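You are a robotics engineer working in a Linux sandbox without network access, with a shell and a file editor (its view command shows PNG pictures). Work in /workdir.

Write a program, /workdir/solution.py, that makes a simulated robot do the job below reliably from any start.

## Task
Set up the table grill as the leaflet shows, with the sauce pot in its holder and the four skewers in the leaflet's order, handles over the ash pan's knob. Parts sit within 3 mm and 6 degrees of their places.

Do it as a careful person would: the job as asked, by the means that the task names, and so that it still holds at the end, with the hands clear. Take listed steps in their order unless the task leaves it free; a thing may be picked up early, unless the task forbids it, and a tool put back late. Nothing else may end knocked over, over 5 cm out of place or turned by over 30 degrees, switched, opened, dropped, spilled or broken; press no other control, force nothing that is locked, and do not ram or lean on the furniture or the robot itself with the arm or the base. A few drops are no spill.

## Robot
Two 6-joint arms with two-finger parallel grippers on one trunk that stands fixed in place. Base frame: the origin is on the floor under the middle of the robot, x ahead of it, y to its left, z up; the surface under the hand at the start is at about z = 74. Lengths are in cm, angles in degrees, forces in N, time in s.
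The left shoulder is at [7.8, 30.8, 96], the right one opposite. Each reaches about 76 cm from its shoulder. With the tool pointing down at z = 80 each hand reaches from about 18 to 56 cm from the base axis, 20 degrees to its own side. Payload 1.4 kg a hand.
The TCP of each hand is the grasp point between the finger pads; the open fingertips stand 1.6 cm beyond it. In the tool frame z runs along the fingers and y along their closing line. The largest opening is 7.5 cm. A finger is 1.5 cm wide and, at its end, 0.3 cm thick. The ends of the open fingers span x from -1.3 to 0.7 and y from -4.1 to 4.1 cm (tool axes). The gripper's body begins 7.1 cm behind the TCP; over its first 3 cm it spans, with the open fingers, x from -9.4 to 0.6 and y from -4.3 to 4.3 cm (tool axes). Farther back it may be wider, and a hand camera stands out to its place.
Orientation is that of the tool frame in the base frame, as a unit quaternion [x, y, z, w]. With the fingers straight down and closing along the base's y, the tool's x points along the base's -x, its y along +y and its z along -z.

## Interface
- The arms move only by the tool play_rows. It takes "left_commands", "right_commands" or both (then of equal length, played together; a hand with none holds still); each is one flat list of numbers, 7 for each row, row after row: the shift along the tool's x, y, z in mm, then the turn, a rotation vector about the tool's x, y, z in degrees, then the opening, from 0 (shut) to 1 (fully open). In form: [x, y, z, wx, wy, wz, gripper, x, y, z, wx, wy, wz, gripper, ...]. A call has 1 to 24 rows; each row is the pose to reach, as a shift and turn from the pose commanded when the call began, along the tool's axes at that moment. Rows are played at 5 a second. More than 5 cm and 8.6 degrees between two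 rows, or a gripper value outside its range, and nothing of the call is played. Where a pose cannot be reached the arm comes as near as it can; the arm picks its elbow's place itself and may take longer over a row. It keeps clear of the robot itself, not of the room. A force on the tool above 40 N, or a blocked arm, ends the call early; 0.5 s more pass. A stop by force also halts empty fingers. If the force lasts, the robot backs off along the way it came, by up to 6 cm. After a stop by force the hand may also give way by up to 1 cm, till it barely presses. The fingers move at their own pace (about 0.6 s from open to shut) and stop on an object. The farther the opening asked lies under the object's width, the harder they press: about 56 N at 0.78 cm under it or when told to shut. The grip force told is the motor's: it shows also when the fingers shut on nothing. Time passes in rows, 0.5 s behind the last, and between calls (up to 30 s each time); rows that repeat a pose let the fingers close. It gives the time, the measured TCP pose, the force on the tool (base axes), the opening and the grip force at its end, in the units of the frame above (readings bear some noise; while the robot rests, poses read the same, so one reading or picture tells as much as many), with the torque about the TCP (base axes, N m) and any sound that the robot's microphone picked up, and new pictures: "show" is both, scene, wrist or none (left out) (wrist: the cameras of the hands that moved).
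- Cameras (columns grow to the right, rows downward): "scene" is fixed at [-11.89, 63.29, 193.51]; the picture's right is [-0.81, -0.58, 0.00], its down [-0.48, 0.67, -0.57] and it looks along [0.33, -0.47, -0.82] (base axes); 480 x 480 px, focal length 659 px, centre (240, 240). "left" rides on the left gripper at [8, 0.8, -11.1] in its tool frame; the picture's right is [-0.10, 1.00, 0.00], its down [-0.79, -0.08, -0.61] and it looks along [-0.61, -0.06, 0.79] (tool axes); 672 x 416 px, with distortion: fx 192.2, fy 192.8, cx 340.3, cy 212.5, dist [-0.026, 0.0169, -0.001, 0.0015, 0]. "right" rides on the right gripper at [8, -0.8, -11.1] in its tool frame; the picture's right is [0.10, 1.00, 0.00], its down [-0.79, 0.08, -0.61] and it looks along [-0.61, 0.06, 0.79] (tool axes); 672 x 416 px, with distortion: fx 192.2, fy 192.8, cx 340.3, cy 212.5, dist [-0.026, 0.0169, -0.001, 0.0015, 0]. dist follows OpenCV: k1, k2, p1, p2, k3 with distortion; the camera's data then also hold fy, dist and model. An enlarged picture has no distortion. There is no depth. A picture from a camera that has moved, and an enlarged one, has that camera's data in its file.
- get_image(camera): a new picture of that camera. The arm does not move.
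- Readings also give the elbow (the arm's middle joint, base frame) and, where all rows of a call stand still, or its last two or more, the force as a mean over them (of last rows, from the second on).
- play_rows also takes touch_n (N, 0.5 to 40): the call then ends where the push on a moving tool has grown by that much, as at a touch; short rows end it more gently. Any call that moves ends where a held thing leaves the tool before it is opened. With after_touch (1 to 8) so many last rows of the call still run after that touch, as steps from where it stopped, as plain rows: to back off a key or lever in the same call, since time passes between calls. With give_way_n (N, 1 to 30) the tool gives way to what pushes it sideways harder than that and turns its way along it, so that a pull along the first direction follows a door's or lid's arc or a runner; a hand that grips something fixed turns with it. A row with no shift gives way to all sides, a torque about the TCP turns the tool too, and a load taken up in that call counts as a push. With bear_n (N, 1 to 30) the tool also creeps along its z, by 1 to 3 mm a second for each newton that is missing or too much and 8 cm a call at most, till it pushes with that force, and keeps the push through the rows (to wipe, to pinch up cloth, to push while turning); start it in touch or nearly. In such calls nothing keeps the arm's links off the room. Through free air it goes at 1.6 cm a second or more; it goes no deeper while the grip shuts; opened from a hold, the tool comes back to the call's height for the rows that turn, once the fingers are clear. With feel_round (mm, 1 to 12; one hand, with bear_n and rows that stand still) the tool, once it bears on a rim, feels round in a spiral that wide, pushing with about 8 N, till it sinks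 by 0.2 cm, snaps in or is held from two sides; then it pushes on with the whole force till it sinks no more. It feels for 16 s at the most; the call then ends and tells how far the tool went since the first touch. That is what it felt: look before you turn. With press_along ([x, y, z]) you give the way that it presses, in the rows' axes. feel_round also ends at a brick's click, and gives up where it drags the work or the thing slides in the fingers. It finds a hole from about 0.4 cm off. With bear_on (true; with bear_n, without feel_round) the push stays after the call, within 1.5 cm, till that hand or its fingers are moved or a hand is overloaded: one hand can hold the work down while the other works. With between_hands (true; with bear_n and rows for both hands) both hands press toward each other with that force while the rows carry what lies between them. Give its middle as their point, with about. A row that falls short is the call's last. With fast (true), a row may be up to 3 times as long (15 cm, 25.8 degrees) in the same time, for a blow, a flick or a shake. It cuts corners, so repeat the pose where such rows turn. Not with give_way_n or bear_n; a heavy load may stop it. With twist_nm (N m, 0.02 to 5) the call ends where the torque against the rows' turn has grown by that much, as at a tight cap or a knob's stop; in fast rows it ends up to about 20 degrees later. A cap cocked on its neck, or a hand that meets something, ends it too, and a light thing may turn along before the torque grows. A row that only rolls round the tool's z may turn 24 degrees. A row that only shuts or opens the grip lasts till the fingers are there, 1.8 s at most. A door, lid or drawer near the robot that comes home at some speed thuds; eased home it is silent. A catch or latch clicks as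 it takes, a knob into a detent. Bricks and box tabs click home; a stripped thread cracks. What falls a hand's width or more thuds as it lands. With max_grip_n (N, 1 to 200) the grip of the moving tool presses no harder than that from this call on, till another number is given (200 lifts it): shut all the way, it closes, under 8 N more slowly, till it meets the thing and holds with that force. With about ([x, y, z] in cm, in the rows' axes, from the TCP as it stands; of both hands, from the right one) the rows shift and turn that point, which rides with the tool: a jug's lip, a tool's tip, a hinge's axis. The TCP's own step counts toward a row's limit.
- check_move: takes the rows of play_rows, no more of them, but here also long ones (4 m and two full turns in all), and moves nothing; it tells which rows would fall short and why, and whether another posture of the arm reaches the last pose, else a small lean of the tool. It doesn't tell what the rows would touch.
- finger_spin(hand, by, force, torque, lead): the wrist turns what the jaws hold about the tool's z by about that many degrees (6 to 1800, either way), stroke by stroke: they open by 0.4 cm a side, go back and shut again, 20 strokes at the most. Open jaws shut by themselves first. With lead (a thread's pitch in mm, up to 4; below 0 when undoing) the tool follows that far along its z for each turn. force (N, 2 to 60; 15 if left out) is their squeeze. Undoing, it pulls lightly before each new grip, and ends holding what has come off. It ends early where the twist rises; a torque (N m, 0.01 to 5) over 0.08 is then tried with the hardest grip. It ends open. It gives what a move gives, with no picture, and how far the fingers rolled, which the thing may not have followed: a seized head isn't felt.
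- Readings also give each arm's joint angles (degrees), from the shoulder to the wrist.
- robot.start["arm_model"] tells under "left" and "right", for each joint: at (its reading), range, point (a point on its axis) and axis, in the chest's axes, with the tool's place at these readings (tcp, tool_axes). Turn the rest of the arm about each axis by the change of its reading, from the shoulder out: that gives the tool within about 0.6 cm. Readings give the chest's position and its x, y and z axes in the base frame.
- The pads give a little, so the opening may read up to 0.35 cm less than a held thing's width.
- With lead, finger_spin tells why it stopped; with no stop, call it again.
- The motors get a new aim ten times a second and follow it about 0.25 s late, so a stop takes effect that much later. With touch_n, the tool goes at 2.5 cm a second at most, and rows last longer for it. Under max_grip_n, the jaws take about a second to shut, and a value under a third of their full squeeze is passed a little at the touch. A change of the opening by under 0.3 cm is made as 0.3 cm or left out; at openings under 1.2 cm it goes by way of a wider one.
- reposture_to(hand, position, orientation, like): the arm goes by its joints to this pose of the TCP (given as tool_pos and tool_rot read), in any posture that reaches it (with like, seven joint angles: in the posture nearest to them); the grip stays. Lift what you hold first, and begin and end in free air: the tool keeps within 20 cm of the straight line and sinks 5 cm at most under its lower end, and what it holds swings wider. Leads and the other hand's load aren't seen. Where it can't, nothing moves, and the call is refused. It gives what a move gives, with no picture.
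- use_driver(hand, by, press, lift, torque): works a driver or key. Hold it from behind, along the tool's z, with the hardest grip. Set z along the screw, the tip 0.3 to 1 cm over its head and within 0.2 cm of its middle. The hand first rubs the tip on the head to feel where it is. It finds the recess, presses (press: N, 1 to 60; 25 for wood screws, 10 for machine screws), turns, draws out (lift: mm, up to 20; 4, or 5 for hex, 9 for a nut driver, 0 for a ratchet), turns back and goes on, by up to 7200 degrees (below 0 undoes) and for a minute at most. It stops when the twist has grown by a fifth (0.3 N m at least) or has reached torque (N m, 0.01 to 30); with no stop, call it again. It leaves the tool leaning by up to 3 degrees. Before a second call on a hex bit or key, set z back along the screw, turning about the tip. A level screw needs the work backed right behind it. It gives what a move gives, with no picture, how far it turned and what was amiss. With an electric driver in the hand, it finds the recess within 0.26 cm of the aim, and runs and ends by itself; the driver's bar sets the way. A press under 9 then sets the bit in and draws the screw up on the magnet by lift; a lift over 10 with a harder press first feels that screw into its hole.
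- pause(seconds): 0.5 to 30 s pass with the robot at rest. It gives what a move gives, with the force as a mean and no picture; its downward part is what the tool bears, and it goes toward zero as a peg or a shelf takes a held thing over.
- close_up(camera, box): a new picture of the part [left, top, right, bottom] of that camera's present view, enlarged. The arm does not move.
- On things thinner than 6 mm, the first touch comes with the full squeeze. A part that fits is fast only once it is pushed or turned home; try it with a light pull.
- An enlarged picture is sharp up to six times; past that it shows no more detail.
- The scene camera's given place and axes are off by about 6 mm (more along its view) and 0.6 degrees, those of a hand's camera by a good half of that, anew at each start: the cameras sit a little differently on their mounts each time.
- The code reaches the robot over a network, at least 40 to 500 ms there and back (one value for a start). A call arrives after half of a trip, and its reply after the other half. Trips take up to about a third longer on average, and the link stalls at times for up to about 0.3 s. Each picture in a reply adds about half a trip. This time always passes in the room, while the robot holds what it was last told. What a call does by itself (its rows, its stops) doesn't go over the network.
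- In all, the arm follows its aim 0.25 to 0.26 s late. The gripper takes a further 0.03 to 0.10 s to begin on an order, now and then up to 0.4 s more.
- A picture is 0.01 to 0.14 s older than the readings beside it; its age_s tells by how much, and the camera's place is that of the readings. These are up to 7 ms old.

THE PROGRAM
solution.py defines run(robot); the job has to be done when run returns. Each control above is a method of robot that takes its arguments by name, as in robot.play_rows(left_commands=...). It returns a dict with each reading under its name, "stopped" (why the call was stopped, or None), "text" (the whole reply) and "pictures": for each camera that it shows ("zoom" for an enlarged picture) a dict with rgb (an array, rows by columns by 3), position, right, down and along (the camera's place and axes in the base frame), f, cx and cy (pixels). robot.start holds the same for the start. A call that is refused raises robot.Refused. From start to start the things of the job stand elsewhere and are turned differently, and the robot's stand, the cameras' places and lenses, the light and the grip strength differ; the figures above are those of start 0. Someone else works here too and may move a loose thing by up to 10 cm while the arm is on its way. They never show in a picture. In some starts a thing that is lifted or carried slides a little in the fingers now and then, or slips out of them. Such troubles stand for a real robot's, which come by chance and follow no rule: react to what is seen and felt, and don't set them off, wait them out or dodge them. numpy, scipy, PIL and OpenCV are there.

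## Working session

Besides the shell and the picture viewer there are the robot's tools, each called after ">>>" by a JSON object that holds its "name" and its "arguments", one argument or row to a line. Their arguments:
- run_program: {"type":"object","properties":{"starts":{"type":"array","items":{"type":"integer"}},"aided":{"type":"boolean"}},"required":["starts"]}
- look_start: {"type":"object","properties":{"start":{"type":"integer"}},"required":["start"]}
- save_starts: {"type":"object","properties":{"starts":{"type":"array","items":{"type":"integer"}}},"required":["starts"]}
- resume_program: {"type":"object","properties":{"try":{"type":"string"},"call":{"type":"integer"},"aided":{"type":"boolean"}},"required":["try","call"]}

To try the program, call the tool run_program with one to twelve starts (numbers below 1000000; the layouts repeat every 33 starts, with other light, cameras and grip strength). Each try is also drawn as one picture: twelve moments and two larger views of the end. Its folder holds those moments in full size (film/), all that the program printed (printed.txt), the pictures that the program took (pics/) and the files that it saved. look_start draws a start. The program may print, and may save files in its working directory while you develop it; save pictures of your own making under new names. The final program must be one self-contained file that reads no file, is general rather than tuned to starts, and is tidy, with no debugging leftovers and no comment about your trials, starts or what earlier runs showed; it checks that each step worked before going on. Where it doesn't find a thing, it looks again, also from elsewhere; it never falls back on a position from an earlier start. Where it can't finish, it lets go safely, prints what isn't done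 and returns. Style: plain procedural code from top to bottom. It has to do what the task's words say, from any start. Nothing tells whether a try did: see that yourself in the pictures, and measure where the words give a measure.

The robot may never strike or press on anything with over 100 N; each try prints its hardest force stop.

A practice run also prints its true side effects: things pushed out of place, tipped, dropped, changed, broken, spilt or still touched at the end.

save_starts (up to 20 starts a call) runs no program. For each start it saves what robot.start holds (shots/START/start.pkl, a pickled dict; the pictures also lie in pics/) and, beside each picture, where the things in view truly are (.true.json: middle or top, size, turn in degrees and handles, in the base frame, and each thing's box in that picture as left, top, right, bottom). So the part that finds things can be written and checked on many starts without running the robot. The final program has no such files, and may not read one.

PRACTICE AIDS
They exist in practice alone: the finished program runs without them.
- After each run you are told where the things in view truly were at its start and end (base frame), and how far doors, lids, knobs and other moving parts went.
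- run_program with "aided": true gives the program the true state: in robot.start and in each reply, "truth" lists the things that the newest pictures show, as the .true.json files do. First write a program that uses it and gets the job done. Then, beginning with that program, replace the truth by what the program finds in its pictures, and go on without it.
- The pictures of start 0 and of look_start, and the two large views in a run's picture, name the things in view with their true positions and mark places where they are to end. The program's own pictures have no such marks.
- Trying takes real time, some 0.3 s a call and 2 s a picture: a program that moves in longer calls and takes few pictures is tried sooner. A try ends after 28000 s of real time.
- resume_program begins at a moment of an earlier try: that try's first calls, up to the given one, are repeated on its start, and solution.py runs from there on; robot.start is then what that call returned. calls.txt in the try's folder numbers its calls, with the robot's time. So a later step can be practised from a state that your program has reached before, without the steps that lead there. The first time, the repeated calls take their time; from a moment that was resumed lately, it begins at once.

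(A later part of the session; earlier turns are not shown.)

```bash
cd /workdir && cat src/i_look.py
```

```text
# ---------------------------------------------------------------- looking

TILES = ([0, 0, 336, 208], [336, 0, 672, 208])
VIEW_SLACK = np.array([0.6, 0.6, 0.6, 1.5, 1.5, 1.5])
CLOSE_FIT = 0.72
PUSHES = flats(np.linspace(-10.5, 10.5, 61), np.linspace(-10.5, 10.5, 61), [0], 0)
REPEATS = {"grate": (1.805, 0, 0), "pepper": (0, 2.06, 0)}


def zoom(job, hand, window):
    return job.robot.close_up(camera=hand, box=[int(side) for side in window])["pictures"]["zoom"]


def cover_of(job, hand, tool):
    """What the two hands and the robot's platform hide from this hand's camera, in its tool's frame."""
    other = inv(tool) @ tool_pose(job, OTHER[hand])
    return hull(hand_solids(job.reply[hand + "_opening"], 0.25) + [carry(inv(tool), PLATFORM)]
                + [carry(other, solid) for solid in hand_solids(job.reply[OTHER[hand] + "_opening"], 0.25) + CAMERA_SOLIDS])


def take_view(job, hand, windows, whole=True):
    shots = ([job.robot.get_image(camera=hand)["pictures"][hand]] if whole else []) + [zoom(job, hand, window) for window in windows]
    tool = tool_pose(job, hand)
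    return {"hand": hand, "joints": read_joints(job.reply, hand), "tool": tool, "guess": tool, "slack": VIEW_SLACK,
            "cover": cover_of(job, hand, tool), "pictures": [prepare(shot, job.mount[hand]) for shot in shots]}


def window_on(job, hand, points, least=170):
    """The part of the hand's picture that shows these points."""
    pixels = project(job.lens[hand], carry(inv(tool_pose(job, hand) @ job.mount[hand]), points))
    low, high = np.clip([pixels.min(0) - 12, pixels.max(0) + 12], 0, [672, 416])
    size = np.array([1, 416 / 672]) * np.clip(np.max((high - low) * [1, 672 / 416]), least, 400)
    corner = np.clip((low + high - size) / 2, 0, [672, 416] - size)
    return [*corner, *(corner + size)]


def outline_points(job, hand, names):
    """Points on the named things that the hand does not hide from its camera."""
    tool = tool_pose(job, hand)
    points = np.vstack([carry(where(job, name), SKIN[name]) for name in names])
    seen = carry(inv(tool @ job.mount[hand]), points)
    shown = in_frame(job.lens[hand], seen) & (seen[:, 1] < 0.25 * seen[:, 2])
    return points[shown] if shown.any() else points


def align(job, view, pictures):
    """The view's tool, turned so that the edges of the things on the table lie about where the pictures have edges."""
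    camera, steps = view["tool"] @ pictures[0]["mount"], np.arange(-4, 4.1, 0.5)
    turns = np.array(list(itertools.product(steps, steps, (-2, -1, 0, 1, 2))))
    R, scores, total = Rotation.from_rotvec(turns, degrees=True).as_matrix().astype(np.float32), 0, 1e-6
    for picture in pictures:
        rows = []
        for name, T in standing(job, job.lost):
            index = edges_in_view(picture, camera, SHAPES[name], T, blockers_of(job, view, [name]))
            seen, _, _, lengths = edge_lines(picture, inv(camera) @ T, SHAPES[name], index)
            rows += list(np.c_[seen, SHAPES[name]["runs"][index] @ (inv(camera) @ T)[:3, :3].T, lengths * (0.3 if name == "grate" else 1)])
        if len(rows) > 30:
            rows = np.array(rows, np.float32)
            length = rows[:, 6].sum()
            rows = rows[np.searchsorted(np.cumsum(rows[:, 6]), (np.arange(300) + 0.5) / 300 * length)]
            scores += edge_scores(picture, 1 if picture["f"] < 300 else 2, rows[:, :3] @ R, rows[:, 3:6] @ R).mean(1) * length
            total += length
    return camera @ pose(R[np.argmax(scores / total - 0.002 * np.sum(turns ** 2, 1))]) @ inv(pictures[0]["mount"])


def register(job, view, pictures, tries=6):
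    """Find the pose of the view's tool among the things on the table, as they are known."""
    names = [name for name, _ in standing(job, job.lost)]
    rigid, rng, best = {name: [0.01] * 6 for name in names}, np.random.default_rng(0), (-1, view["tool"])
    for k in range(tries):
        start = {**view, "tool": view["guess"] @ shift(*rng.normal(0, 0.6 * (k > 0), 3)), "pictures": pictures}
        start["tool"] = start["tool"] if k == 1 else align(job, start, pictures)
        poses, shares = match(job, [start], names, (0.7, 0.6, 0.5, 0.4, 0.3, 0.25), slack=rigid)
        mark = sum(share * length for share, length in shares.values()) / (sum(length for _, length in shares.values()) + 1)
        best = max(best, (mark, poses[0]), key=lambda pair: pair[0])
        if mark > 0.7:
            break
    TRACE('  register', k, best[0], to_six(inv(view["guess"]) @ best[1]))
    view["tool"] = best[1]


def rivals_of(job, name, length):
    """Other places of a thing that look much like its known one, each with the lead that it needs: a rail may lean in its
    sockets, and the grate's bars and the pieces of pepper repeat."""
    if name in RAILS:
        return [(nearest_seat(job, name) @ shift(0, 0, abs(a) / 7) @ spin(0, a) @ shift(0, 0, -abs(a) / 7), 0.08 + 0.05 * (a != 0))
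                for a in (0, -4, 4, -8, 8)]
    return [(job.place[name] @ shift(*np.multiply(REPEATS[name], s)), abs(s) * (0.022 + 60 / length)) for s in (0, -1, 1)]


def follow_rivals(job, views, name, share, length):
    """Take a rival place for a thing if the views fit clearly better that way."""
    found = [(max(share, 0.34), job.place[name])]
    slack = {name: (0.1, 0.08, 0.05, 1.0, 0.1, 0.4)} if name in RAILS else None
    for job.place[name], lead in rivals_of(job, name, length):
        poses, shares = match(job, steadied(views, 0.005), [name], (0.2, 0.15, 0.1, 0.08), slack=slack)
        carrier = poses[0] if job.on[name] in SIDE else where(job, name) @ inv(job.place[name])
        found.append((shares.get(name, [0])[0] - lead, inv(carrier) @ poses[name]))
    best, job.place[name] = max(found, key=lambda trial: trial[0])
    if gap(found[0][1], job.place[name])[0] > 1 or name in RAILS and best > found[0][0]: TRACE('  RIVAL', name, np.array([t[0] for t in found]), to_six(inv(found[0][1]) @ job.place[name]))
    return best > found[0][0]


def follow_push(job, views, name, here):
    """A thing that was pushed along its own edges still fits its old place in part. Take another place if it fits clearly better."""
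    poses = here @ PUSHES
    guesses = poses[best_apart(poses, edge_votes(job, views, name, poses, 2), 4, 1.0, 5)]
    if gap(here, guesses[0])[0] < 1:
        return False
    trials = locate(job, steadied(views), name, [(T, T) for T in (here, *guesses)])
    found = [(trial.mark + 0.05 * (gap(here, trial.poses[name])[0] < 1), trial.poses[name]) for trial in trials]
    _, best = max(found + [(0, here)], key=lambda trial: trial[0])
    TRACE('  pushed', name, np.array([t[0] for t in found]), to_six(inv(here) @ best))
    if gap(here, best)[0] < 1:
        return False
    job.place[name] = best
    return True


def slides(xs, zs, swings):
    """Ways in which a thing can move between the fingers."""
    return np.array([shift(x, 0, z) @ spin(1, a) for x in xs for z in zs for a in swings])


SLIDES = np.concatenate([slides(np.arange(-1.5, 1.6, 0.3), np.arange(-0.9, 2.2, 0.3), range(-30, 31, 2)),
                         slides(np.arange(-0.84, 0.9, 0.12), np.arange(-0.6, 0.9, 0.12), range(-5, 6))])


def follow_slide(job, views, name):
    """Allow for a held thing having slid or swung between the fingers, if the views fit clearly better that way.

    The grate's bars look alike at any slant, so a wide swing of it is believed only where the known pose fits badly.
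    """
    views, held, tool = steadied(views, 0.005), job.place[name], views[0]["tool"]
    poses, found = tool @ SLIDES @ held, []
    for T in [tool @ held, *poses[best_apart(poses, edge_votes(job, views, name, poses, 1), 3, 0.8, 5)]]:
        job.place[name] = inv(tool) @ T
        slack = {name: (0.3, slack_of(job, name)[1], 0.3, 0.3, 3, 0.3)} if found else None
        fitted, shares = match(job, views, [name], (0.3, 0.25, 0.2, 0.15, 0.1, 0.08), slack=slack)
        share, length = shares.get(name, (0, 0))
        found.append((share - 0.05 * gap(inv(held), inv(fitted[name]) @ tool)[0], length, inv(tool) @ fitted[name]))
        if found[0][0] > CLOSE_FIT:
            break
    share, length, _ = found[0]
    least, widest = max(0.7 * length, 350, 10 * SHAPES[name]["outline"]), 7 if name == "grate" and share > 0.58 else 40
    better = [(mark, T) for mark, shown, T in found
              if shown > least and mark > max(share + 0.03 + 50 / shown, 0.45) and gap(held, T)[1] < widest]
    job.place[name] = max(better, key=lambda trial: trial[0])[1] if better else held
    if better: TRACE('  SLID', name, np.array([t[0] for t in found]), to_six(job.place[name] @ inv(held)))
    return bool(better)


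def check_blade(job, views, name):
    """Note whether a skewer's blade lies flat or stands on its edge."""
    T, solid, sums = where(job, name), hull([solid for colour, solid in SHAPES[name]["parts"] if colour != "mirror"]), np.full((2, 2), 1e-6)
    for view, (k, P) in itertools.product(views, enumerate((T, T @ spin(1, 90)))):
        picture = view["pictures"][-1]
        camera = view["tool"] @ picture["mount"]
        index = edges_in_view(picture, camera, BLADE, P, blockers_of(job, view, [name]) + [(solid, T)])
        if len(index):
            _, pixels, runs, lengths = edge_lines(picture, inv(camera) @ P, BLADE, index)
            sums[k] += find_edges(picture, pixels, runs, 1.2)[1] @ lengths, lengths.sum()
    flat_share, edge_share = sums[:, 0] / sums[:, 1]
    TRACE('  blade', name, flat_share, edge_share, sums[:, 1])
    if sums[:, 1].min() > 100 and abs(flat_share - edge_share) > 0.1:
        job.on_edge[name] = edge_share > flat_share


def take_views(job, hand, focus):
    """A view with a close-up of the focus; at the grill, the other hand adds one from where it stands by.

    Seen from there, the bars of a grate that is held above the rim crowd together and would mislead the fit.
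    """
    views, other = [take_view(job, hand, [window_on(job, hand, outline_points(job, hand, focus))])], OTHER[hand]
    if any(name in with_load(job, "grill") for name in focus) and overlooks(job, other, tool_pose(job, other)):
        points = np.vstack([carry(where(job, name), SKIN[name]) for name in {"grill", *focus}])
        views.append(take_view(job, other, [window_on(job, other, points, 112)], other in job.travelled))
        if held_by(job, hand) == "grate" and where(job, "grate")[2, 3] > TABLE + 8.8:
            views[1]["ignore"] = "grate"
    return views


def look(job, hand, focus):
    """Improve all poses by new views of the focus; things that are not where they were are sought in them.

    Returns the names of the things that they show in their known places.
    """
    views, load, pushed = take_views(job, hand, focus), held_by(job, hand), []
    near = {*focus, *(job.on[name] for name in focus)}
    names, fine = [name for name in job.place if name not in job.lost], (0.5, 0.4, 0.3, 0.25, 0.2, 0.15, 0.1, 0.08)
    for again in (False, True):
        for view in views[::-1]:
            doubt = min(0.15 + np.abs(view["joints"] - job.last_seen_at.get(view["hand"], 999)).max() / 60, 0.6)
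            if view["hand"] in job.travelled or again and view["hand"] == hand:
                doubt, view["slack"] = 1.0, VIEW_SLACK
                register(job, view, view["pictures"][:1 if view["hand"] == hand else 2], 4)
            view["slack"] = VIEW_SLACK * doubt
        slack = {name: slack_of(job, name, doubt) for name in names}
        poses, shares = match(job, views, names, fine, slack=slack)
        fitted = [{**view, "tool": poses[k]} for k, view in enumerate(views)]
        pushed += [name for name in near & set(shares) if job.on[name] is None and follow_push(job, fitted, name, poses[name])]
        doubtful = [name for name in RAILS if job.on.get(name) == "grill" and load != "grill" and shares.get(name, [1])[0] < 0.55]
        doubtful += [name for name in REPEATS if name in focus and name in shares and job.on[name] != "grill"]
        changed = [follow_rivals(job, fitted, name, *shares[name]) for name in doubtful if shares[name][1] > 600]
        if load and load != "grill" and shares.get(load, [0])[0] < CLOSE_FIT:
            changed.append(follow_slide(job, fitted, load))
        if any(changed) or pushed:
            poses, shares = match(job, fitted, names, fine[2:], slack=slack)
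        seen = [name for name in shares if shares[name][0] > (0.3 if name in (*RAILS, "skewer rest") else 0.42)]
        if set(focus) <= {*seen, load} or doubt == 1:
            break
    wanted = {*focus, *(job.on[name] for name in focus if name not in seen)}
    missed = [name for name, (share, length) in shares.items()
              if name not in seen and (name in wanted or share < 0.22 and length > (300 if name in near else 700))]
    if missed:
        poses, _ = match(job, fitted, seen, (0.3, 0.2, 0.1, 0.08), slack=slack)
    adopt(job, views, poses, [name for name in seen if name in near or job.on[name] == "grill" or plainly_seen(*shares[name])])
    for view in views:
        learn_error(job, view)
        job.travelled.discard(view["hand"])
    job.unsure -= set(seen) & set(focus)
    for name in set(seen) & set(focus) & set(FOODS):
        if job.on[name] == "grill":
            check_blade(job, views, name)
    TRACE_LOOK(job, views, shares, focus)
    for name in missed:
        if job.on[name] is None or name in focus and job.on[name] in RACKS:
            job.lost.update(with_load(job, name))
            seek(job, views, name, 0.0 if name in wanted else 0.62)
    return [name for name in seen if name not in pushed and job.on[name] not in pushed]


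def seek(job, views, name, least=0.0):
    """Search the views for a lost thing near its last place, and for what it carried; least is the share of edges it must show."""
    if enter(job, views, name, where(job, name), least):
        job.lost -= set(with_load(job, name))
    return name in job.place and name not in job.lost


def viewpoint(job, target, turn=0):
    """The hand and the tool's pose for a good view of a point on the table; turn picks among several."""
    hand = "left" if (target[1] > -4) != (turn % 3 == 2 and abs(target[1]) < 25) else "right"
    hand = OTHER[hand] if held_by(job, hand) else hand
    away = unit(np.r_[target[:2] - [6, 30 * SIDE[hand]], 0])
    tools = np.array([aimed(hand, np.r_[(target - away * back)[:2], z], tilt, (0, 30, 0, -30)[turn % 4])
                      for back in np.arange(-4, 40, 4.0) for z in (96, 100, 104) for tilt in (0, 10, 20, 30)])
    seen = (np.linalg.inv(tools @ job.mount[hand]) @ np.r_[target, 1])[:, :3]
    cost = np.abs(seen[:, 1] / seen[:, 2] + 0.33) * 8 + np.abs(np.linalg.norm(seen, axis=1) - 36) / 8 + reach_cost(job, hand, tools, 0)
    cost[headroom(job, hand, tools, 4) < 3] = np.inf
    return hand, tools[cost.argmin()]


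def search(job, name):
    """Look for a thing from several sides: round its last place if it had one, and else all over the table."""
    last = [where(job, name)[:3, 3] * [1, 1, 0] + [0, 0, TABLE]] * 3 if name in job.place else []
    all_over = [np.array([x, y, TABLE]) for x, y in ((45, -45), (45, -8), (45, 30), (65, 15), (65, -30), (30, -20))]
    for turn, target in enumerate(last + all_over):
        hand, T = viewpoint(job, target, turn if turn < len(last) else 0)
        job.opening[hand] = 7.5
        go(job, hand, T)
        view = take_view(job, hand, TILES)
        register(job, view, view["pictures"])
        improve(job, [view])
        learn_error(job, view)
        if 0 < turn < len(last) and job.on[name] in RACKS:
            seek(job, [view], job.on[name], 0.62)
        if enter(job, [view], name) if turn >= len(last) else seek(job, [view], name):
            job.lost -= set(with_load(job, name))
            return
    raise RuntimeError(f"the {name} is not to be found")


def learn_mount(job, hand, pictures):
    """Where the camera truly sits on the hand, from close-ups of the open fingertips."""
    ties = [(None, "tool", np.eye(4), [0.001] * 6), (None, "tips", np.eye(4), (0.4, 0.4, 0.4, 0.05, 0.05, 0.05))]
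    shape = fingertips_shape()
    sightings = [(picture, "tool", "tips", shape, ()) for picture in pictures]
    trials = [fit({"tool": np.eye(4), "tips": shift(*guess)}, ties, sightings, (0.3, 0.25, 0.2, 0.15, 0.1, 0.07, 0.05, 0.05))
              for guess in itertools.product((-0.9, -0.3, 0.3, 0.9), (-0.5, 0, 0.5), (-0.7, 0, 0.7))]
    poses, shares = max(trials, key=lambda trial: trial[1]["tips"][0])
    TRACE('mount', hand, to_six(poses["tips"]), shares)
    if shares["tips"][0] > 0.5:
        job.mount[hand] = inv(poses["tips"]) @ job.mount[hand]


def survey(job, sideways):
    """Find the things from two poses of each hand. Returns the views."""
    near, far = [], []
    for hand in SIDE:
        views, tips = [], []
        for x, z, tilt in ((27, 105, 12), (42, 108, 24)):
            go(job, hand, shift(x, sideways * SIDE[hand], z) @ spin(1, -tilt) @ DOWN)
            views.append(take_view(job, hand, TILES, False))
            tips.append(prepare(zoom(job, hand, [230, 160, 450, 296]), job.mount[hand]))
        learn_mount(job, hand, tips)
        for picture in views[0]["pictures"] + views[1]["pictures"]:
            picture["mount"] = job.mount[hand]
        learn_wood(job, views[0])
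        near.append(views[0])
        far.append(views[1])
    TRACE_SAVE('survey', job, (near, far))
    return take_in(job, near, far)


def take_in(job, near, far):
    views = anchor(job, [{**view, "slack": (0.5, 0.5, 0.5, 3, 3, 3)} for view in far])
    if views:
        improve(job, views, (0.6, 0.5, 0.4, 0.3, 0.3, 0.2))
        for view in views:
            learn_error(job, view)
        for view in near:
            if view["hand"] in job.last_seen_at:
                view["tool"] = view["guess"] = corrected(view["hand"], job.error[view["hand"]], view["joints"])
                view["slack"] = (0.3, 0.3, 0.3, 0.8, 0.8, 0.8)
                register(job, view, view["pictures"])
                views.append(view)
        improve(job, views)
        for name in THINGS[1:]:
            enter(job, views, name)
    return views


# The foods' printed colours against the paper: brightness, red over green and green over blue (logarithms).
PRINTED = {"sausage": (-0.8, 0.45, 0.05), "maize": (-0.65, 0.2, 0.45), "pepper": (-0.9, -0.15, 0.2), "cheese": (-0.25, 0.02, 0.12)}


def printed_order(view, picture, leaflet):
    """How badly the colours fit in the last panel of a leaflet in this pose, and its four foods from left to right."""
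    u, w = np.meshgrid(np.arange(7, 26, 0.1), np.arange(15, -1, -0.1))
    seen = carry(inv(view["tool"] @ picture["mount"]) @ leaflet @ BOARD, np.stack([u, 0 * u, w], -1))
    shown = in_frame(picture, seen)
    if shown.mean() < 0.4:
        return np.inf, None
    tint = tints(sample(picture["tones"][0], project(picture, seen)))
    paper = shown & (tint[..., 0] > np.percentile(tint[shown][:, 0], 50))
    patches = cv2.blur(tint - np.median(tint[paper], 0), (5, 13)) + 9 * ~shown[..., None]
    misfit = {food: np.sum(((patches - colour) / [0.3, 0.1, 0.1]) ** 2, -1) for food, colour in PRINTED.items()}
    return min((sum(misfit[food][:, k * step:k * step + 130] for k, food in enumerate(order)).min(), order)
               for order in itertools.permutations(FOODS) for step in range(12, 18))


def best_reading(views, leaflet):
    return min((printed_order(view, picture, leaflet) for view in views for picture in view["pictures"]), key=lambda reading: reading[0])


def read_order(job, views):
    """Read the skewers' order in these views; where they don't show it clearly, look at the leaflet from other places."""
    for turn in range(7):
        misfit, order = best_reading(views, where(job, "leaflet"))
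        TRACE('order', misfit, order)
        if misfit < 3 + 0.7 * turn:
            return order
        panel = carry(where(job, "leaflet") @ BOARD, [(u, 0, w) for u in (7, 24) for w in (0, 15)])
        hand, T = viewpoint(job, panel.mean(0), turn)
        go(job, hand, T)
        views = [take_view(job, hand, [window_on(job, hand, panel)])]
        register(job, views[0], views[0]["pictures"][:1])
        if turn == 0 or not enter(job, views, "leaflet"):
            improve(job, views)
    raise RuntimeError("the leaflet cannot be read")
```

```bash
cd /workdir && cat src/j_work.py
```

```text
# ---------------------------------------------------------------- taking things and letting them go

def goal(job, hand, base, T, rise=0.0):
    """The tool's pose that brings its load, or the empty tool, above the pose T on a base thing (None for the table)."""
    load = held_by(job, hand)
    return shift(0, 0, rise) @ (where(job, base) @ T if base else T) @ (inv(job.place[load]) if load else np.eye(4))


def home_in(job, hand, base, T, rise, within, tries=3):
    """Move to that goal, then look and correct. within and the result: the miss sideways and in height."""
    for _ in range(tries):
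        if joint_room(joints_to(job, hand, goal(job, hand, base, T, rise))) < 0:
            raise RuntimeError(f"the {hand} arm does not reach far enough")
        reach(job, hand, goal(job, hand, base, T, rise), np.array(within) * 0.8, 3)
        target = goal(job, hand, base, T, rise)
        blocked = miss(job, hand, target)[1] > 0.7 and tool_pose(job, hand)[2, 3] > target[2, 3] - 0.2
        watch(job, hand, [name for name in (base, held_by(job, hand)) if name])
        left = miss(job, hand, goal(job, hand, base, T, rise))
        TRACE('home', base, held_by(job, hand), rise, left)
        if np.all(left < within) or blocked:
            break
    return left


def watch(job, hand, focus):
    """Look, and make sure that the things in focus are where they should be."""
    job.unsure.update(name for name in focus if job.on[name] == "grill" and name != "grate")
    seen = look(job, hand, focus)
    for name in focus:
        if name not in seen and job.on[name] != hand:
            if job.on[name] == "grill":
                lose(job, name)
            raise RuntimeError(f"the {name} is not seen where it was")


def close_on(job, hand, name, grasp):
    job.opening[hand], job.grasp[hand], job.attempt = grasp["opening"], grasp, (name, hand, grasp["number"])
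    go(job, hand, goal(job, hand, name, grasp["pose"], 7))
    watch(job, hand, [name])
    home_in(job, hand, name, grasp["pose"], 3.6, (0.4, 0.7), 2)
    rise = max(TABLE + 0.6 - carry(goal(job, hand, name, grasp["pose"]), finger_points(grasp["opening"]))[:, 2].min(), 0)
    if home_in(job, hand, name, grasp["pose"], rise, (0.22, 0.35)).max() > 0.7:
        raise RuntimeError(f"the fingers do not get round the {name}")
    off = to_six(inv(tool_pose(job, hand)) @ where(job, name) @ grasp["pose"])
    width = set_fingers(job, hand, 0, 18 if name == "pot" else 60)
    TRACE('closed', name, width, off)
    if not max(grasp["width"] - 0.5, EMPTY) < width < grasp["width"] + 0.35:
        set_fingers(job, hand, grasp["opening"])
        raise RuntimeError(f"the fingers did not get the {name}")
    put(job, name, hand, from_six(off * [1, 0, 1, 0, 1, 0]) @ inv(grasp["pose"]))
    job.handled.add(name)


def pick(job, hand, name, grasp):
    if job.on[name] != hand:
        close_on(job, hand, name, grasp)
        glide(job, hand, shift(0, 0, 3.5) @ tool_pose(job, hand), 0.25)


def let_go(job, hand, base, T):
    """Open the fingers, with the load at the pose T on a base thing, and draw the hand up."""
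    name = held_by(job, hand)
    put(job, name, base, T)
    job.unsure.add(name)
    job.placings[name] += base == "grill"
    job.on_edge[name] = False
    set_fingers(job, hand, job.grasp[hand]["release"])
    glide(job, hand, shift(0, 0, 4.5) @ tool_pose(job, hand), 0.4)
    set_fingers(job, hand, 7.5)
    if name not in look(job, hand, [name, base] if base else [name]) and job.on[name] == base:
        lose(job, name)


def set_down(job, hand, spot):
    """Lower the load onto a spot of the table till the table holds the hand back, and let it go."""
    go(job, hand, goal(job, hand, None, spot, 6))
    watch(job, hand, [held_by(job, hand)])
    home_in(job, hand, None, spot, 1.2, (0.7, 0.6), 2)
    for depth in (0.5, 1.1, 1.7):
        glide(job, hand, goal(job, hand, None, spot, -depth))
        TRACE('  down', depth, tool_pose(job, hand)[2, 3] - goal(job, hand, None, spot)[2, 3])
        if tool_pose(job, hand)[2, 3] > goal(job, hand, None, spot, 0.3 - depth)[2, 3]:
            break
    let_go(job, hand, None, spot)


# ---------------------------------------------------------------- the parts into their places

ENTRY = {"grate": 4.6, "pot": 0.9, **dict.fromkeys(RAILS, 2.25), **dict.fromkeys(FOODS, 1.8)}


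def look_from_beside(job, hand, seat, rise):
    """Hold the load beside the grill, where it does not hide it, and look."""
    tools = np.array([goal(job, hand, "grill", shift(0, y, 0) @ seat, rise) for y in (-11, 11, -7, 7, 0)])
    cameras = carry(inv(where(job, "grill")), (tools @ job.mount[hand])[:, :3, 3])
    costs = np.minimum(reach_cost(job, hand, tools, 0), 20) + np.abs(cameras[:, 1]) / 8 + [0, 0, 2, 2, 5]
    go(job, hand, tools[np.argmin(costs + 50 * (headroom(job, hand, tools, 2.4) < 2))])
    watch(job, hand, ["grill", held_by(job, hand)])


def put_home(job, hand, base, seat, roll=0):
    """Centre the load just over its seat and let it go. Returns whether it got there."""
    name = held_by(job, hand)
    rise, within = (0.8, 0.14) if name in FOODS else (0.35, 0.25 if name in RAILS else 0.14)
    if name != "pot" and home_in(job, hand, base, seat @ spin(1, roll), rise, (within, 0.3), 4).max() > 0.6:
        return False
    if name in FOODS:
        ease(job, hand, goal(job, hand, base, seat @ spin(1, roll), 0.3))
    elif name != "grate":
        glide(job, hand, goal(job, hand, base, seat, -0.15), 0.15)
    let_go(job, hand, base, seat)
    return True


def off_the_rim(job, hand):
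    """The shift on the grill that frees a grate caught on the rim: the soft wrist has swung toward the side that is caught."""
    x, y, _ = (read_pose(job.reply, hand)[:3, 3] - job.aim[hand][:3, 3]) @ where(job, "grill")[:3, :3]
    TRACE('caught', x, y)
    return shift(*unit(np.array([x, y, 0])) * [-0.4, -0.25, 0])


def lower_into(job, hand, base, seat):
    """Bring the load down into its seat: over the opening, a little way in, and then home."""
    name, mouth = held_by(job, hand), seat
    if name == "grate":
        look_from_beside(job, hand, seat, ENTRY[name] + 3.5)
    else:
        go(job, hand, goal(job, hand, base, seat, ENTRY[name] + (6 if name in FOODS else 4)))
        watch(job, hand, [base, name])
    for _ in range(5):
        if miss(job, hand, goal(job, hand, base, mouth))[0] > 0.7:
            reach(job, hand, goal(job, hand, base, mouth, ENTRY[name] + 3.2), (0.4, 0.6), 2)
        if home_in(job, hand, base, mouth, ENTRY[name] + 1.0, (0.2, 0.5))[0] > 0.7:
            continue
        entered = name in FOODS or home_in(job, hand, base, mouth, max(ENTRY[name] - 1.0, 0), (0.5, 0.55), 1)[1] < 0.55
        if entered and put_home(job, hand, base, seat):
            return
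        if name == "grate" and not entered:
            mouth = off_the_rim(job, hand) @ mouth
    raise RuntimeError(f"the {name} does not go into its place")


def straighten(job, name):
    """Grasp a part that is nearly in its place and set it right there.

    A blade on its edge is rolled so that it falls flat. The grate hides the grill's ends, so it is shifted without a look.
    """
    seat, rolls = nearest_seat(job, name), (-40, 40) if job.on_edge.get(name) else (0,)
    there = grasp_costs(job, name, np.array([where(job, "grill") @ seat @ spin(1, a) for a in rolls]), surroundings(standing(job, [name])))
    cost, hand, k, roll = cheapest(lifting_costs(job, name)[..., None] + there)
    if not np.isfinite(cost):
        raise RuntimeError(f"the {name} cannot be grasped")
    close_on(job, hand, name, GRASPS[name][k])
    if name == "grate":
        reach(job, hand, goal(job, hand, "grill", seat, 0.35), (0.1, 0.25))
        return let_go(job, hand, "grill", seat)
    if name in FOODS:
        glide(job, hand, shift(0, 0, 1.0) @ tool_pose(job, hand), 0.15)
    if not put_home(job, hand, "grill", seat, rolls[roll]):
        raise RuntimeError(f"the {name} does not go into its place")


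def rack_costs(job, name):
    """The rack of a rail or skewer, its free seats, and the cost of each hand's each grasp for setting the part in each."""
    rack = "rail stand" if name in RAILS else "skewer rest"
    seats = np.array(seats_on(job, name, rack))
    return rack, seats, grasp_costs(job, name, where(job, rack) @ seats, surroundings(standing(job, [name])), "release")


def put_away(job, hand):
    """Set the hand's load down in a safe place: in its rack if it has one, or else on the table."""
    name = held_by(job, hand)
    if name in (*RAILS, *FOODS):
        rack, seats, costs = rack_costs(job, name)
        costs = costs[list(SIDE).index(hand), job.grasp[hand]["number"]]
        if np.isfinite(costs.min()) or name in RAILS:
            return lower_into(job, hand, rack, seats[costs.argmin()])
    cost, _, _, spot = parking(job, name, np.zeros(job.setbacks[name].shape + (1,)))
    if not np.isfinite(cost):
        job.place[name] = inv(job.grasp[hand]["pose"])
        raise RuntimeError(f"there is no room to set the {name} down")
    return set_down(job, hand, spot)


def take_off(job, name):
    """Take a skewer off the grill again."""
    cost, hand, k = cheapest(lifting_costs(job, name) + np.minimum(rack_costs(job, name)[2].min(2), 10))
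    if not np.isfinite(cost):
        raise RuntimeError(f"the {name} cannot be grasped")
    job.settled.discard(name)
    pick(job, hand, name, GRASPS[name][k])
    put_away(job, hand)


def slide_in_pan(job, hand, seat):
    """Feed the ash pan into its slot till it lies there by itself; where its edge catches, try a little higher or lower."""
    before = shift(0, -PAN_START, 0) @ seat
    go(job, hand, goal(job, hand, "grill", before, 10))
    watch(job, hand, ["grill", "ash pan"])
    home_in(job, hand, "grill", before, 2.5, (0.7, 0.9), 2)
    for rise in (0.4, 0.65, 0.15, 0.5):
        home_in(job, hand, "grill", before, rise, (0.3, 0.2), 4)
        if all(home_in(job, hand, "grill", shift(0, -out, 0) @ seat, rise, (0.5, 0.45), 2)[0] < 0.7 for out in (10.8, PAN_STOP)):
            glide(job, hand, goal(job, hand, "grill", shift(0, -PAN_STOP, 0) @ seat, -0.1))
            return let_go(job, hand, "grill", shift(0, -PAN_STOP, 0) @ seat)
        glide(job, hand, goal(job, hand, "grill", shift(0, -0.8, 0) @ before, 0.4))
        watch(job, hand, ["grill", "ash pan"])
    raise RuntimeError("the ash pan does not go into its slot")


def pan_push(job):
    """The best way to push the ash pan's knob: the hand, and the tool's poses on the grill before and after the push."""
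    knob = carry(job.place["ash pan"], (0, -3.28, 1.5))
    lead = shift(0, min(knob[1], -9.8) + 8.3, min(knob[2] - 2.9, 0))
    grill, grids = where(job, "grill"), surroundings(standing(job, ["ash pan"]))
    kinds = list(itertools.product((0, 15, 30), (0, 180), (0, 12, 24, 35)))
    pushes = np.array([shift(0, -10.25 if lean == 0 else -10.05, 2.55) @ spin(0, lean) @ pinch((0, 0, 1.55), heading, tilt)
                       for lean, heading, tilt in kinds])
    costs = [sum(reach_cost(job, hand, tools) + crowding(grids, tools, 0) for tools in (grill @ lead @ pushes, grill @ pushes))
             + [lean / 10 + tilt / 40 for lean, _, tilt in kinds] for hand in SIDE]
    cost, hand, k = cheapest(np.array(costs))
    if not np.isfinite(cost):
        raise RuntimeError("the ash pan's knob is out of reach")
    return hand, lead @ pushes[k], pushes[k]


def push_pan(job):
    """Push the ash pan home by its knob, with the fingers shut."""
    hand, before, after = pan_push(job)
    job.opening[hand], job.placings["ash pan"] = 0, job.placings["ash pan"] + 1
    go(job, hand, goal(job, hand, "grill", before, 6))
    watch(job, hand, ["grill", "ash pan"])
    home_in(job, hand, "grill", before, 0, (0.5, 0.35), 2)
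    for beyond in (0.5, 1.1, 1.8):
        glide(job, hand, goal(job, hand, "grill", shift(0, beyond, 0) @ after), 0.25)
        lag = (inv(where(job, "grill")) @ tool_pose(job, hand))[1, 3] - after[1, 3]
        job.place["ash pan"] = shift(0, -6.5 + min(lag, 0), 1.4)
        job.unsure.add("ash pan")
        seen = look(job, hand, ["grill", "ash pan"])
        TRACE('push', beyond, lag, to_six(job.place["ash pan"]))
        if "ash pan" in seen and job.place["ash pan"][1, 3] > -6.62:
            break
    glide(job, hand, goal(job, hand, "grill", shift(0, -1.5, 0) @ after))
    if "ash pan" not in seen:
        lose(job, "ash pan")


def misplacement(job, name):
    """How far a part on the grill is from its nearest seat: along the grill's axes in cm, and in degrees."""
    T, seat, middle = job.place[name], nearest_seat(job, name), SHAPES[name]["middle"] * (name not in FOODS)
    return np.r_[carry(T, middle) - carry(seat, middle), gap(seat, T)[1]]


def seated(job, name, allowance=0.0):
    """Whether a part is in its place. The limit grows with each placing, so that doubts about a part do not hold up the rest."""
    if job.on.get(name) != "grill" or name in job.lost or job.on_edge.get(name):
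        return False
    x, y, z, angle = misplacement(job, name)
    limit = allowance + 0.03 * job.placings[name] + (0.21 if name in ("pot", *RAILS) else 0.16 if name == "grate" else 0.14)
    return (np.hypot(x * (name != "ash pan"), y) < limit and abs(z) < limit + 0.06
            and angle < (2.5 if name in RAILS else 4.0) + job.placings[name] + 10 * allowance)


# ---------------------------------------------------------------- dragging the grill, and a grate that lies too far away

def level_grill(job, hand):
    """The pinched grill stays flat while the fingers swing on its wall. Enter that, and return their swing in degrees."""
    true, known, first = (np.degrees(np.arctan2(up[0], -up[2])) for up in
                          (tool_pose(job, hand)[2], job.place["grill"][:, 2], job.grasp[hand]["pose"][2]))
    job.place["grill"] = spin(1, known - true) @ job.place["grill"]
    return first - true


def drag_grill(job, way):
    """Pull the grill by a wall along as much of its way as one grasp allows. The command leads by what the soft arm lags."""
    total = np.cumsum(grasp_costs(job, "grill", way, surroundings(standing(job, ["grill"]))) + job.setbacks["grill"][..., None], 2)
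    steps = np.isfinite(total).sum(2)
    mean = np.take_along_axis(total, np.maximum(steps - 1, 0)[..., None], 2)[..., 0] / np.maximum(steps, 1)
    _, hand, k = cheapest(np.where(steps > 1, mean + 0.5 * (len(way) - steps) + 2 * (steps < len(way)), np.inf))
    count = steps[list(SIDE).index(hand), k]
    if count < 2:
        raise RuntimeError("the grill is out of reach")
    close_on(job, hand, "grill", GRASPS["grill"][k])
    for n, T in enumerate([*way[1:count], *[way[count - 1]] * 4]):
        swing, reading = level_grill(job, hand), read_pose(job.reply, hand)
        if n >= count - 1 and np.all(np.array(gap(T, resting(where(job, "grill")))) < (0.8, 3)):
            break
        target = T @ inv(resting(where(job, "grill"))) @ tool_pose(job, hand) @ spin(1, 0.7 * swing)
        step = aim_for(job, hand, target) @ inv(reading)
        if gap(job.aim[hand], reading)[0] > 7:
            break
        glide_to_aim(job, hand, step @ job.aim[hand], 0.5)
        level_grill(job, hand)
        if n % 3 == 2:
            look(job, hand, ["grill"])
        TRACE('drag', n, to_six(inv(T) @ where(job, "grill")), 'lag', to_six(inv(job.aim[hand]) @ read_pose(job.reply, hand)), swing, job.reply[hand + "_force"])
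    glide_to_aim(job, hand, read_pose(job.reply, hand), 0.5)
    level_grill(job, hand)
    look(job, hand, ["grill"])
    let_go(job, hand, None, resting(where(job, "grill")))
    moved, left = (np.dot(gap(T, where(job, "grill")), (1, 0.25)) for T in way[[0, -1]])
    if moved < 1.2 and left > 2:
        raise RuntimeError("the grill does not move")


def ready_grill(job, due):
    """Bring the grill toward where its slot is free and all its places are within reach. Returns whether that was needed."""
    plan = grill_plan(job) or plan_aside(job)
    if plan is None:
        job.lost.add(due)
        raise RuntimeError("there is no room to work at the grill")
    way, moves = plan
    job.chores += len(way) > 1 or len(moves) > 0
    TRACE('plan', len(way), to_six(way[-1]), [m[:2] for m in moves])
    for name, hand, grasp, spot in moves:
        pick(job, hand, name, grasp)
        set_down(job, hand, spot)
    rest = way
    for _ in range(2):
        if len(rest) > 1:
            drag_grill(job, rest)
            here = where(job, "grill")
            apart = np.array([np.dot(gap(here, T), (1, 0.25)) for T in way])
            rest = np.array([here, *way[min(apart.argmin() + 1, len(way) - 1):]]) if apart[-1] > 2 else []
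    return len(way) > 1 or len(moves) > 0


def grate_pull(job):
    """The best way to draw the grate nearer: the hand, its pose with a fingertip on the table between two bars, and the pull."""
    here, others = where(job, "grate"), standing(job, ["grate"])
    clear, grids, best = distances(relief(others) > TABLE + 0.1), surroundings(others), (np.inf,)
    gaps = carry(here, [(1.805 * k, y, 0) for k in range(-5, 6) for y in (-3.6, 3.6)])
    leans = [(30, 0), (38, 0), (45, 0), (50, -45), (50, 45)]
    for hand in SIDE:
        hooks = np.array([aimed(hand, p, tilt, roll) for tilt, roll in leans for p in gaps])
        tips = spread_out(hooks, finger_points(0))
        arms = np.tile(gaps, (len(leans), 1)) - here[:3, 3]
        hooks[:, :3, 3] += here[:3, 3] + arms - tips[np.arange(len(tips)), tips[..., 2].argmin(1)]
        hooking = reach_cost(job, hand, hooks, 3) + crowding(grids, shift(0, 0, 0.3) @ hooks, 0) + np.repeat([0, 0.1, 0.5, 2, 2], len(gaps))
        for heading in np.arange(120, 241, 10) if np.isfinite(hooking).any() else ():
            toward = spin(2, heading)[:3, 0]
            way = np.array([shift(*toward * d) @ here for d in np.arange(2, 15.0, 2)])
            room = np.minimum.accumulate(under(clear, spread_out(way, footprint("grate"))).min(1))
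            from_shoulder = np.hypot(way[:, 0, 3] - 6, np.abs(way[:, 1, 3]) - 30)
            lifting = np.minimum(grasp_costs(job, "grate", way, grids).min((0, 1)), from_shoulder / 4)
            costs = np.where(room > 1, lifting + np.maximum(5 - room, 0) / 2 + np.arange(len(room)) / 12, np.inf)
            pull = way[costs.argmin(), :3, 3] - here[:3, 3]
            ends = shift(*pull + 0.3 * UP) @ hooks
            total = (costs.min() + hooking + reach_cost(job, hand, ends, 3) + crowding(grids, ends, 0)
                     + np.abs(np.cross(arms, toward)[:, 2]) / 2 - arms @ toward / 10)
            best = min(best, (total.min(), hand, hooks[total.argmin()], pull), key=lambda option: option[0])
    if len(best) == 1:
        raise RuntimeError("the grate is out of reach")
    TRACE('pull', best[0], best[1], to_six(inv(here) @ best[2]), best[3])
    return best[1:]


def draw_grate(job):
    """Draw the grate nearer with the tips of the shut fingers between its bars."""
    hand, hook, pull = grate_pull(job)
    hook, job.opening[hand] = inv(where(job, "grate")) @ hook, 0
    go(job, hand, goal(job, hand, "grate", hook, 5))
    watch(job, hand, ["grate"])
    home_in(job, hand, "grate", hook, 1.5, (0.45, 0.4), 2)
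    start = goal(job, hand, "grate", hook)
    glide(job, hand, shift(0, 0, -0.4) @ start)
    step = -1.4 * UP
    for _ in range(4):
        play(job, hand, between(job.aim[hand], shift(*step) @ job.aim[hand], 0.5, 3))
        step = unit(pull) * ((start[:3, 3] + pull - tool_pose(job, hand)[:3, 3]) @ unit(pull) + 1)
        if step @ unit(pull) < 0.7:
            break
    glide_to_aim(job, hand, read_pose(job.reply, hand), 0.5)
    glide(job, hand, shift(0, 0, 6) @ tool_pose(job, hand), 0.5)
    job.place["grate"] = shift(*pull) @ where(job, "grate")
    lose(job, "grate")
```

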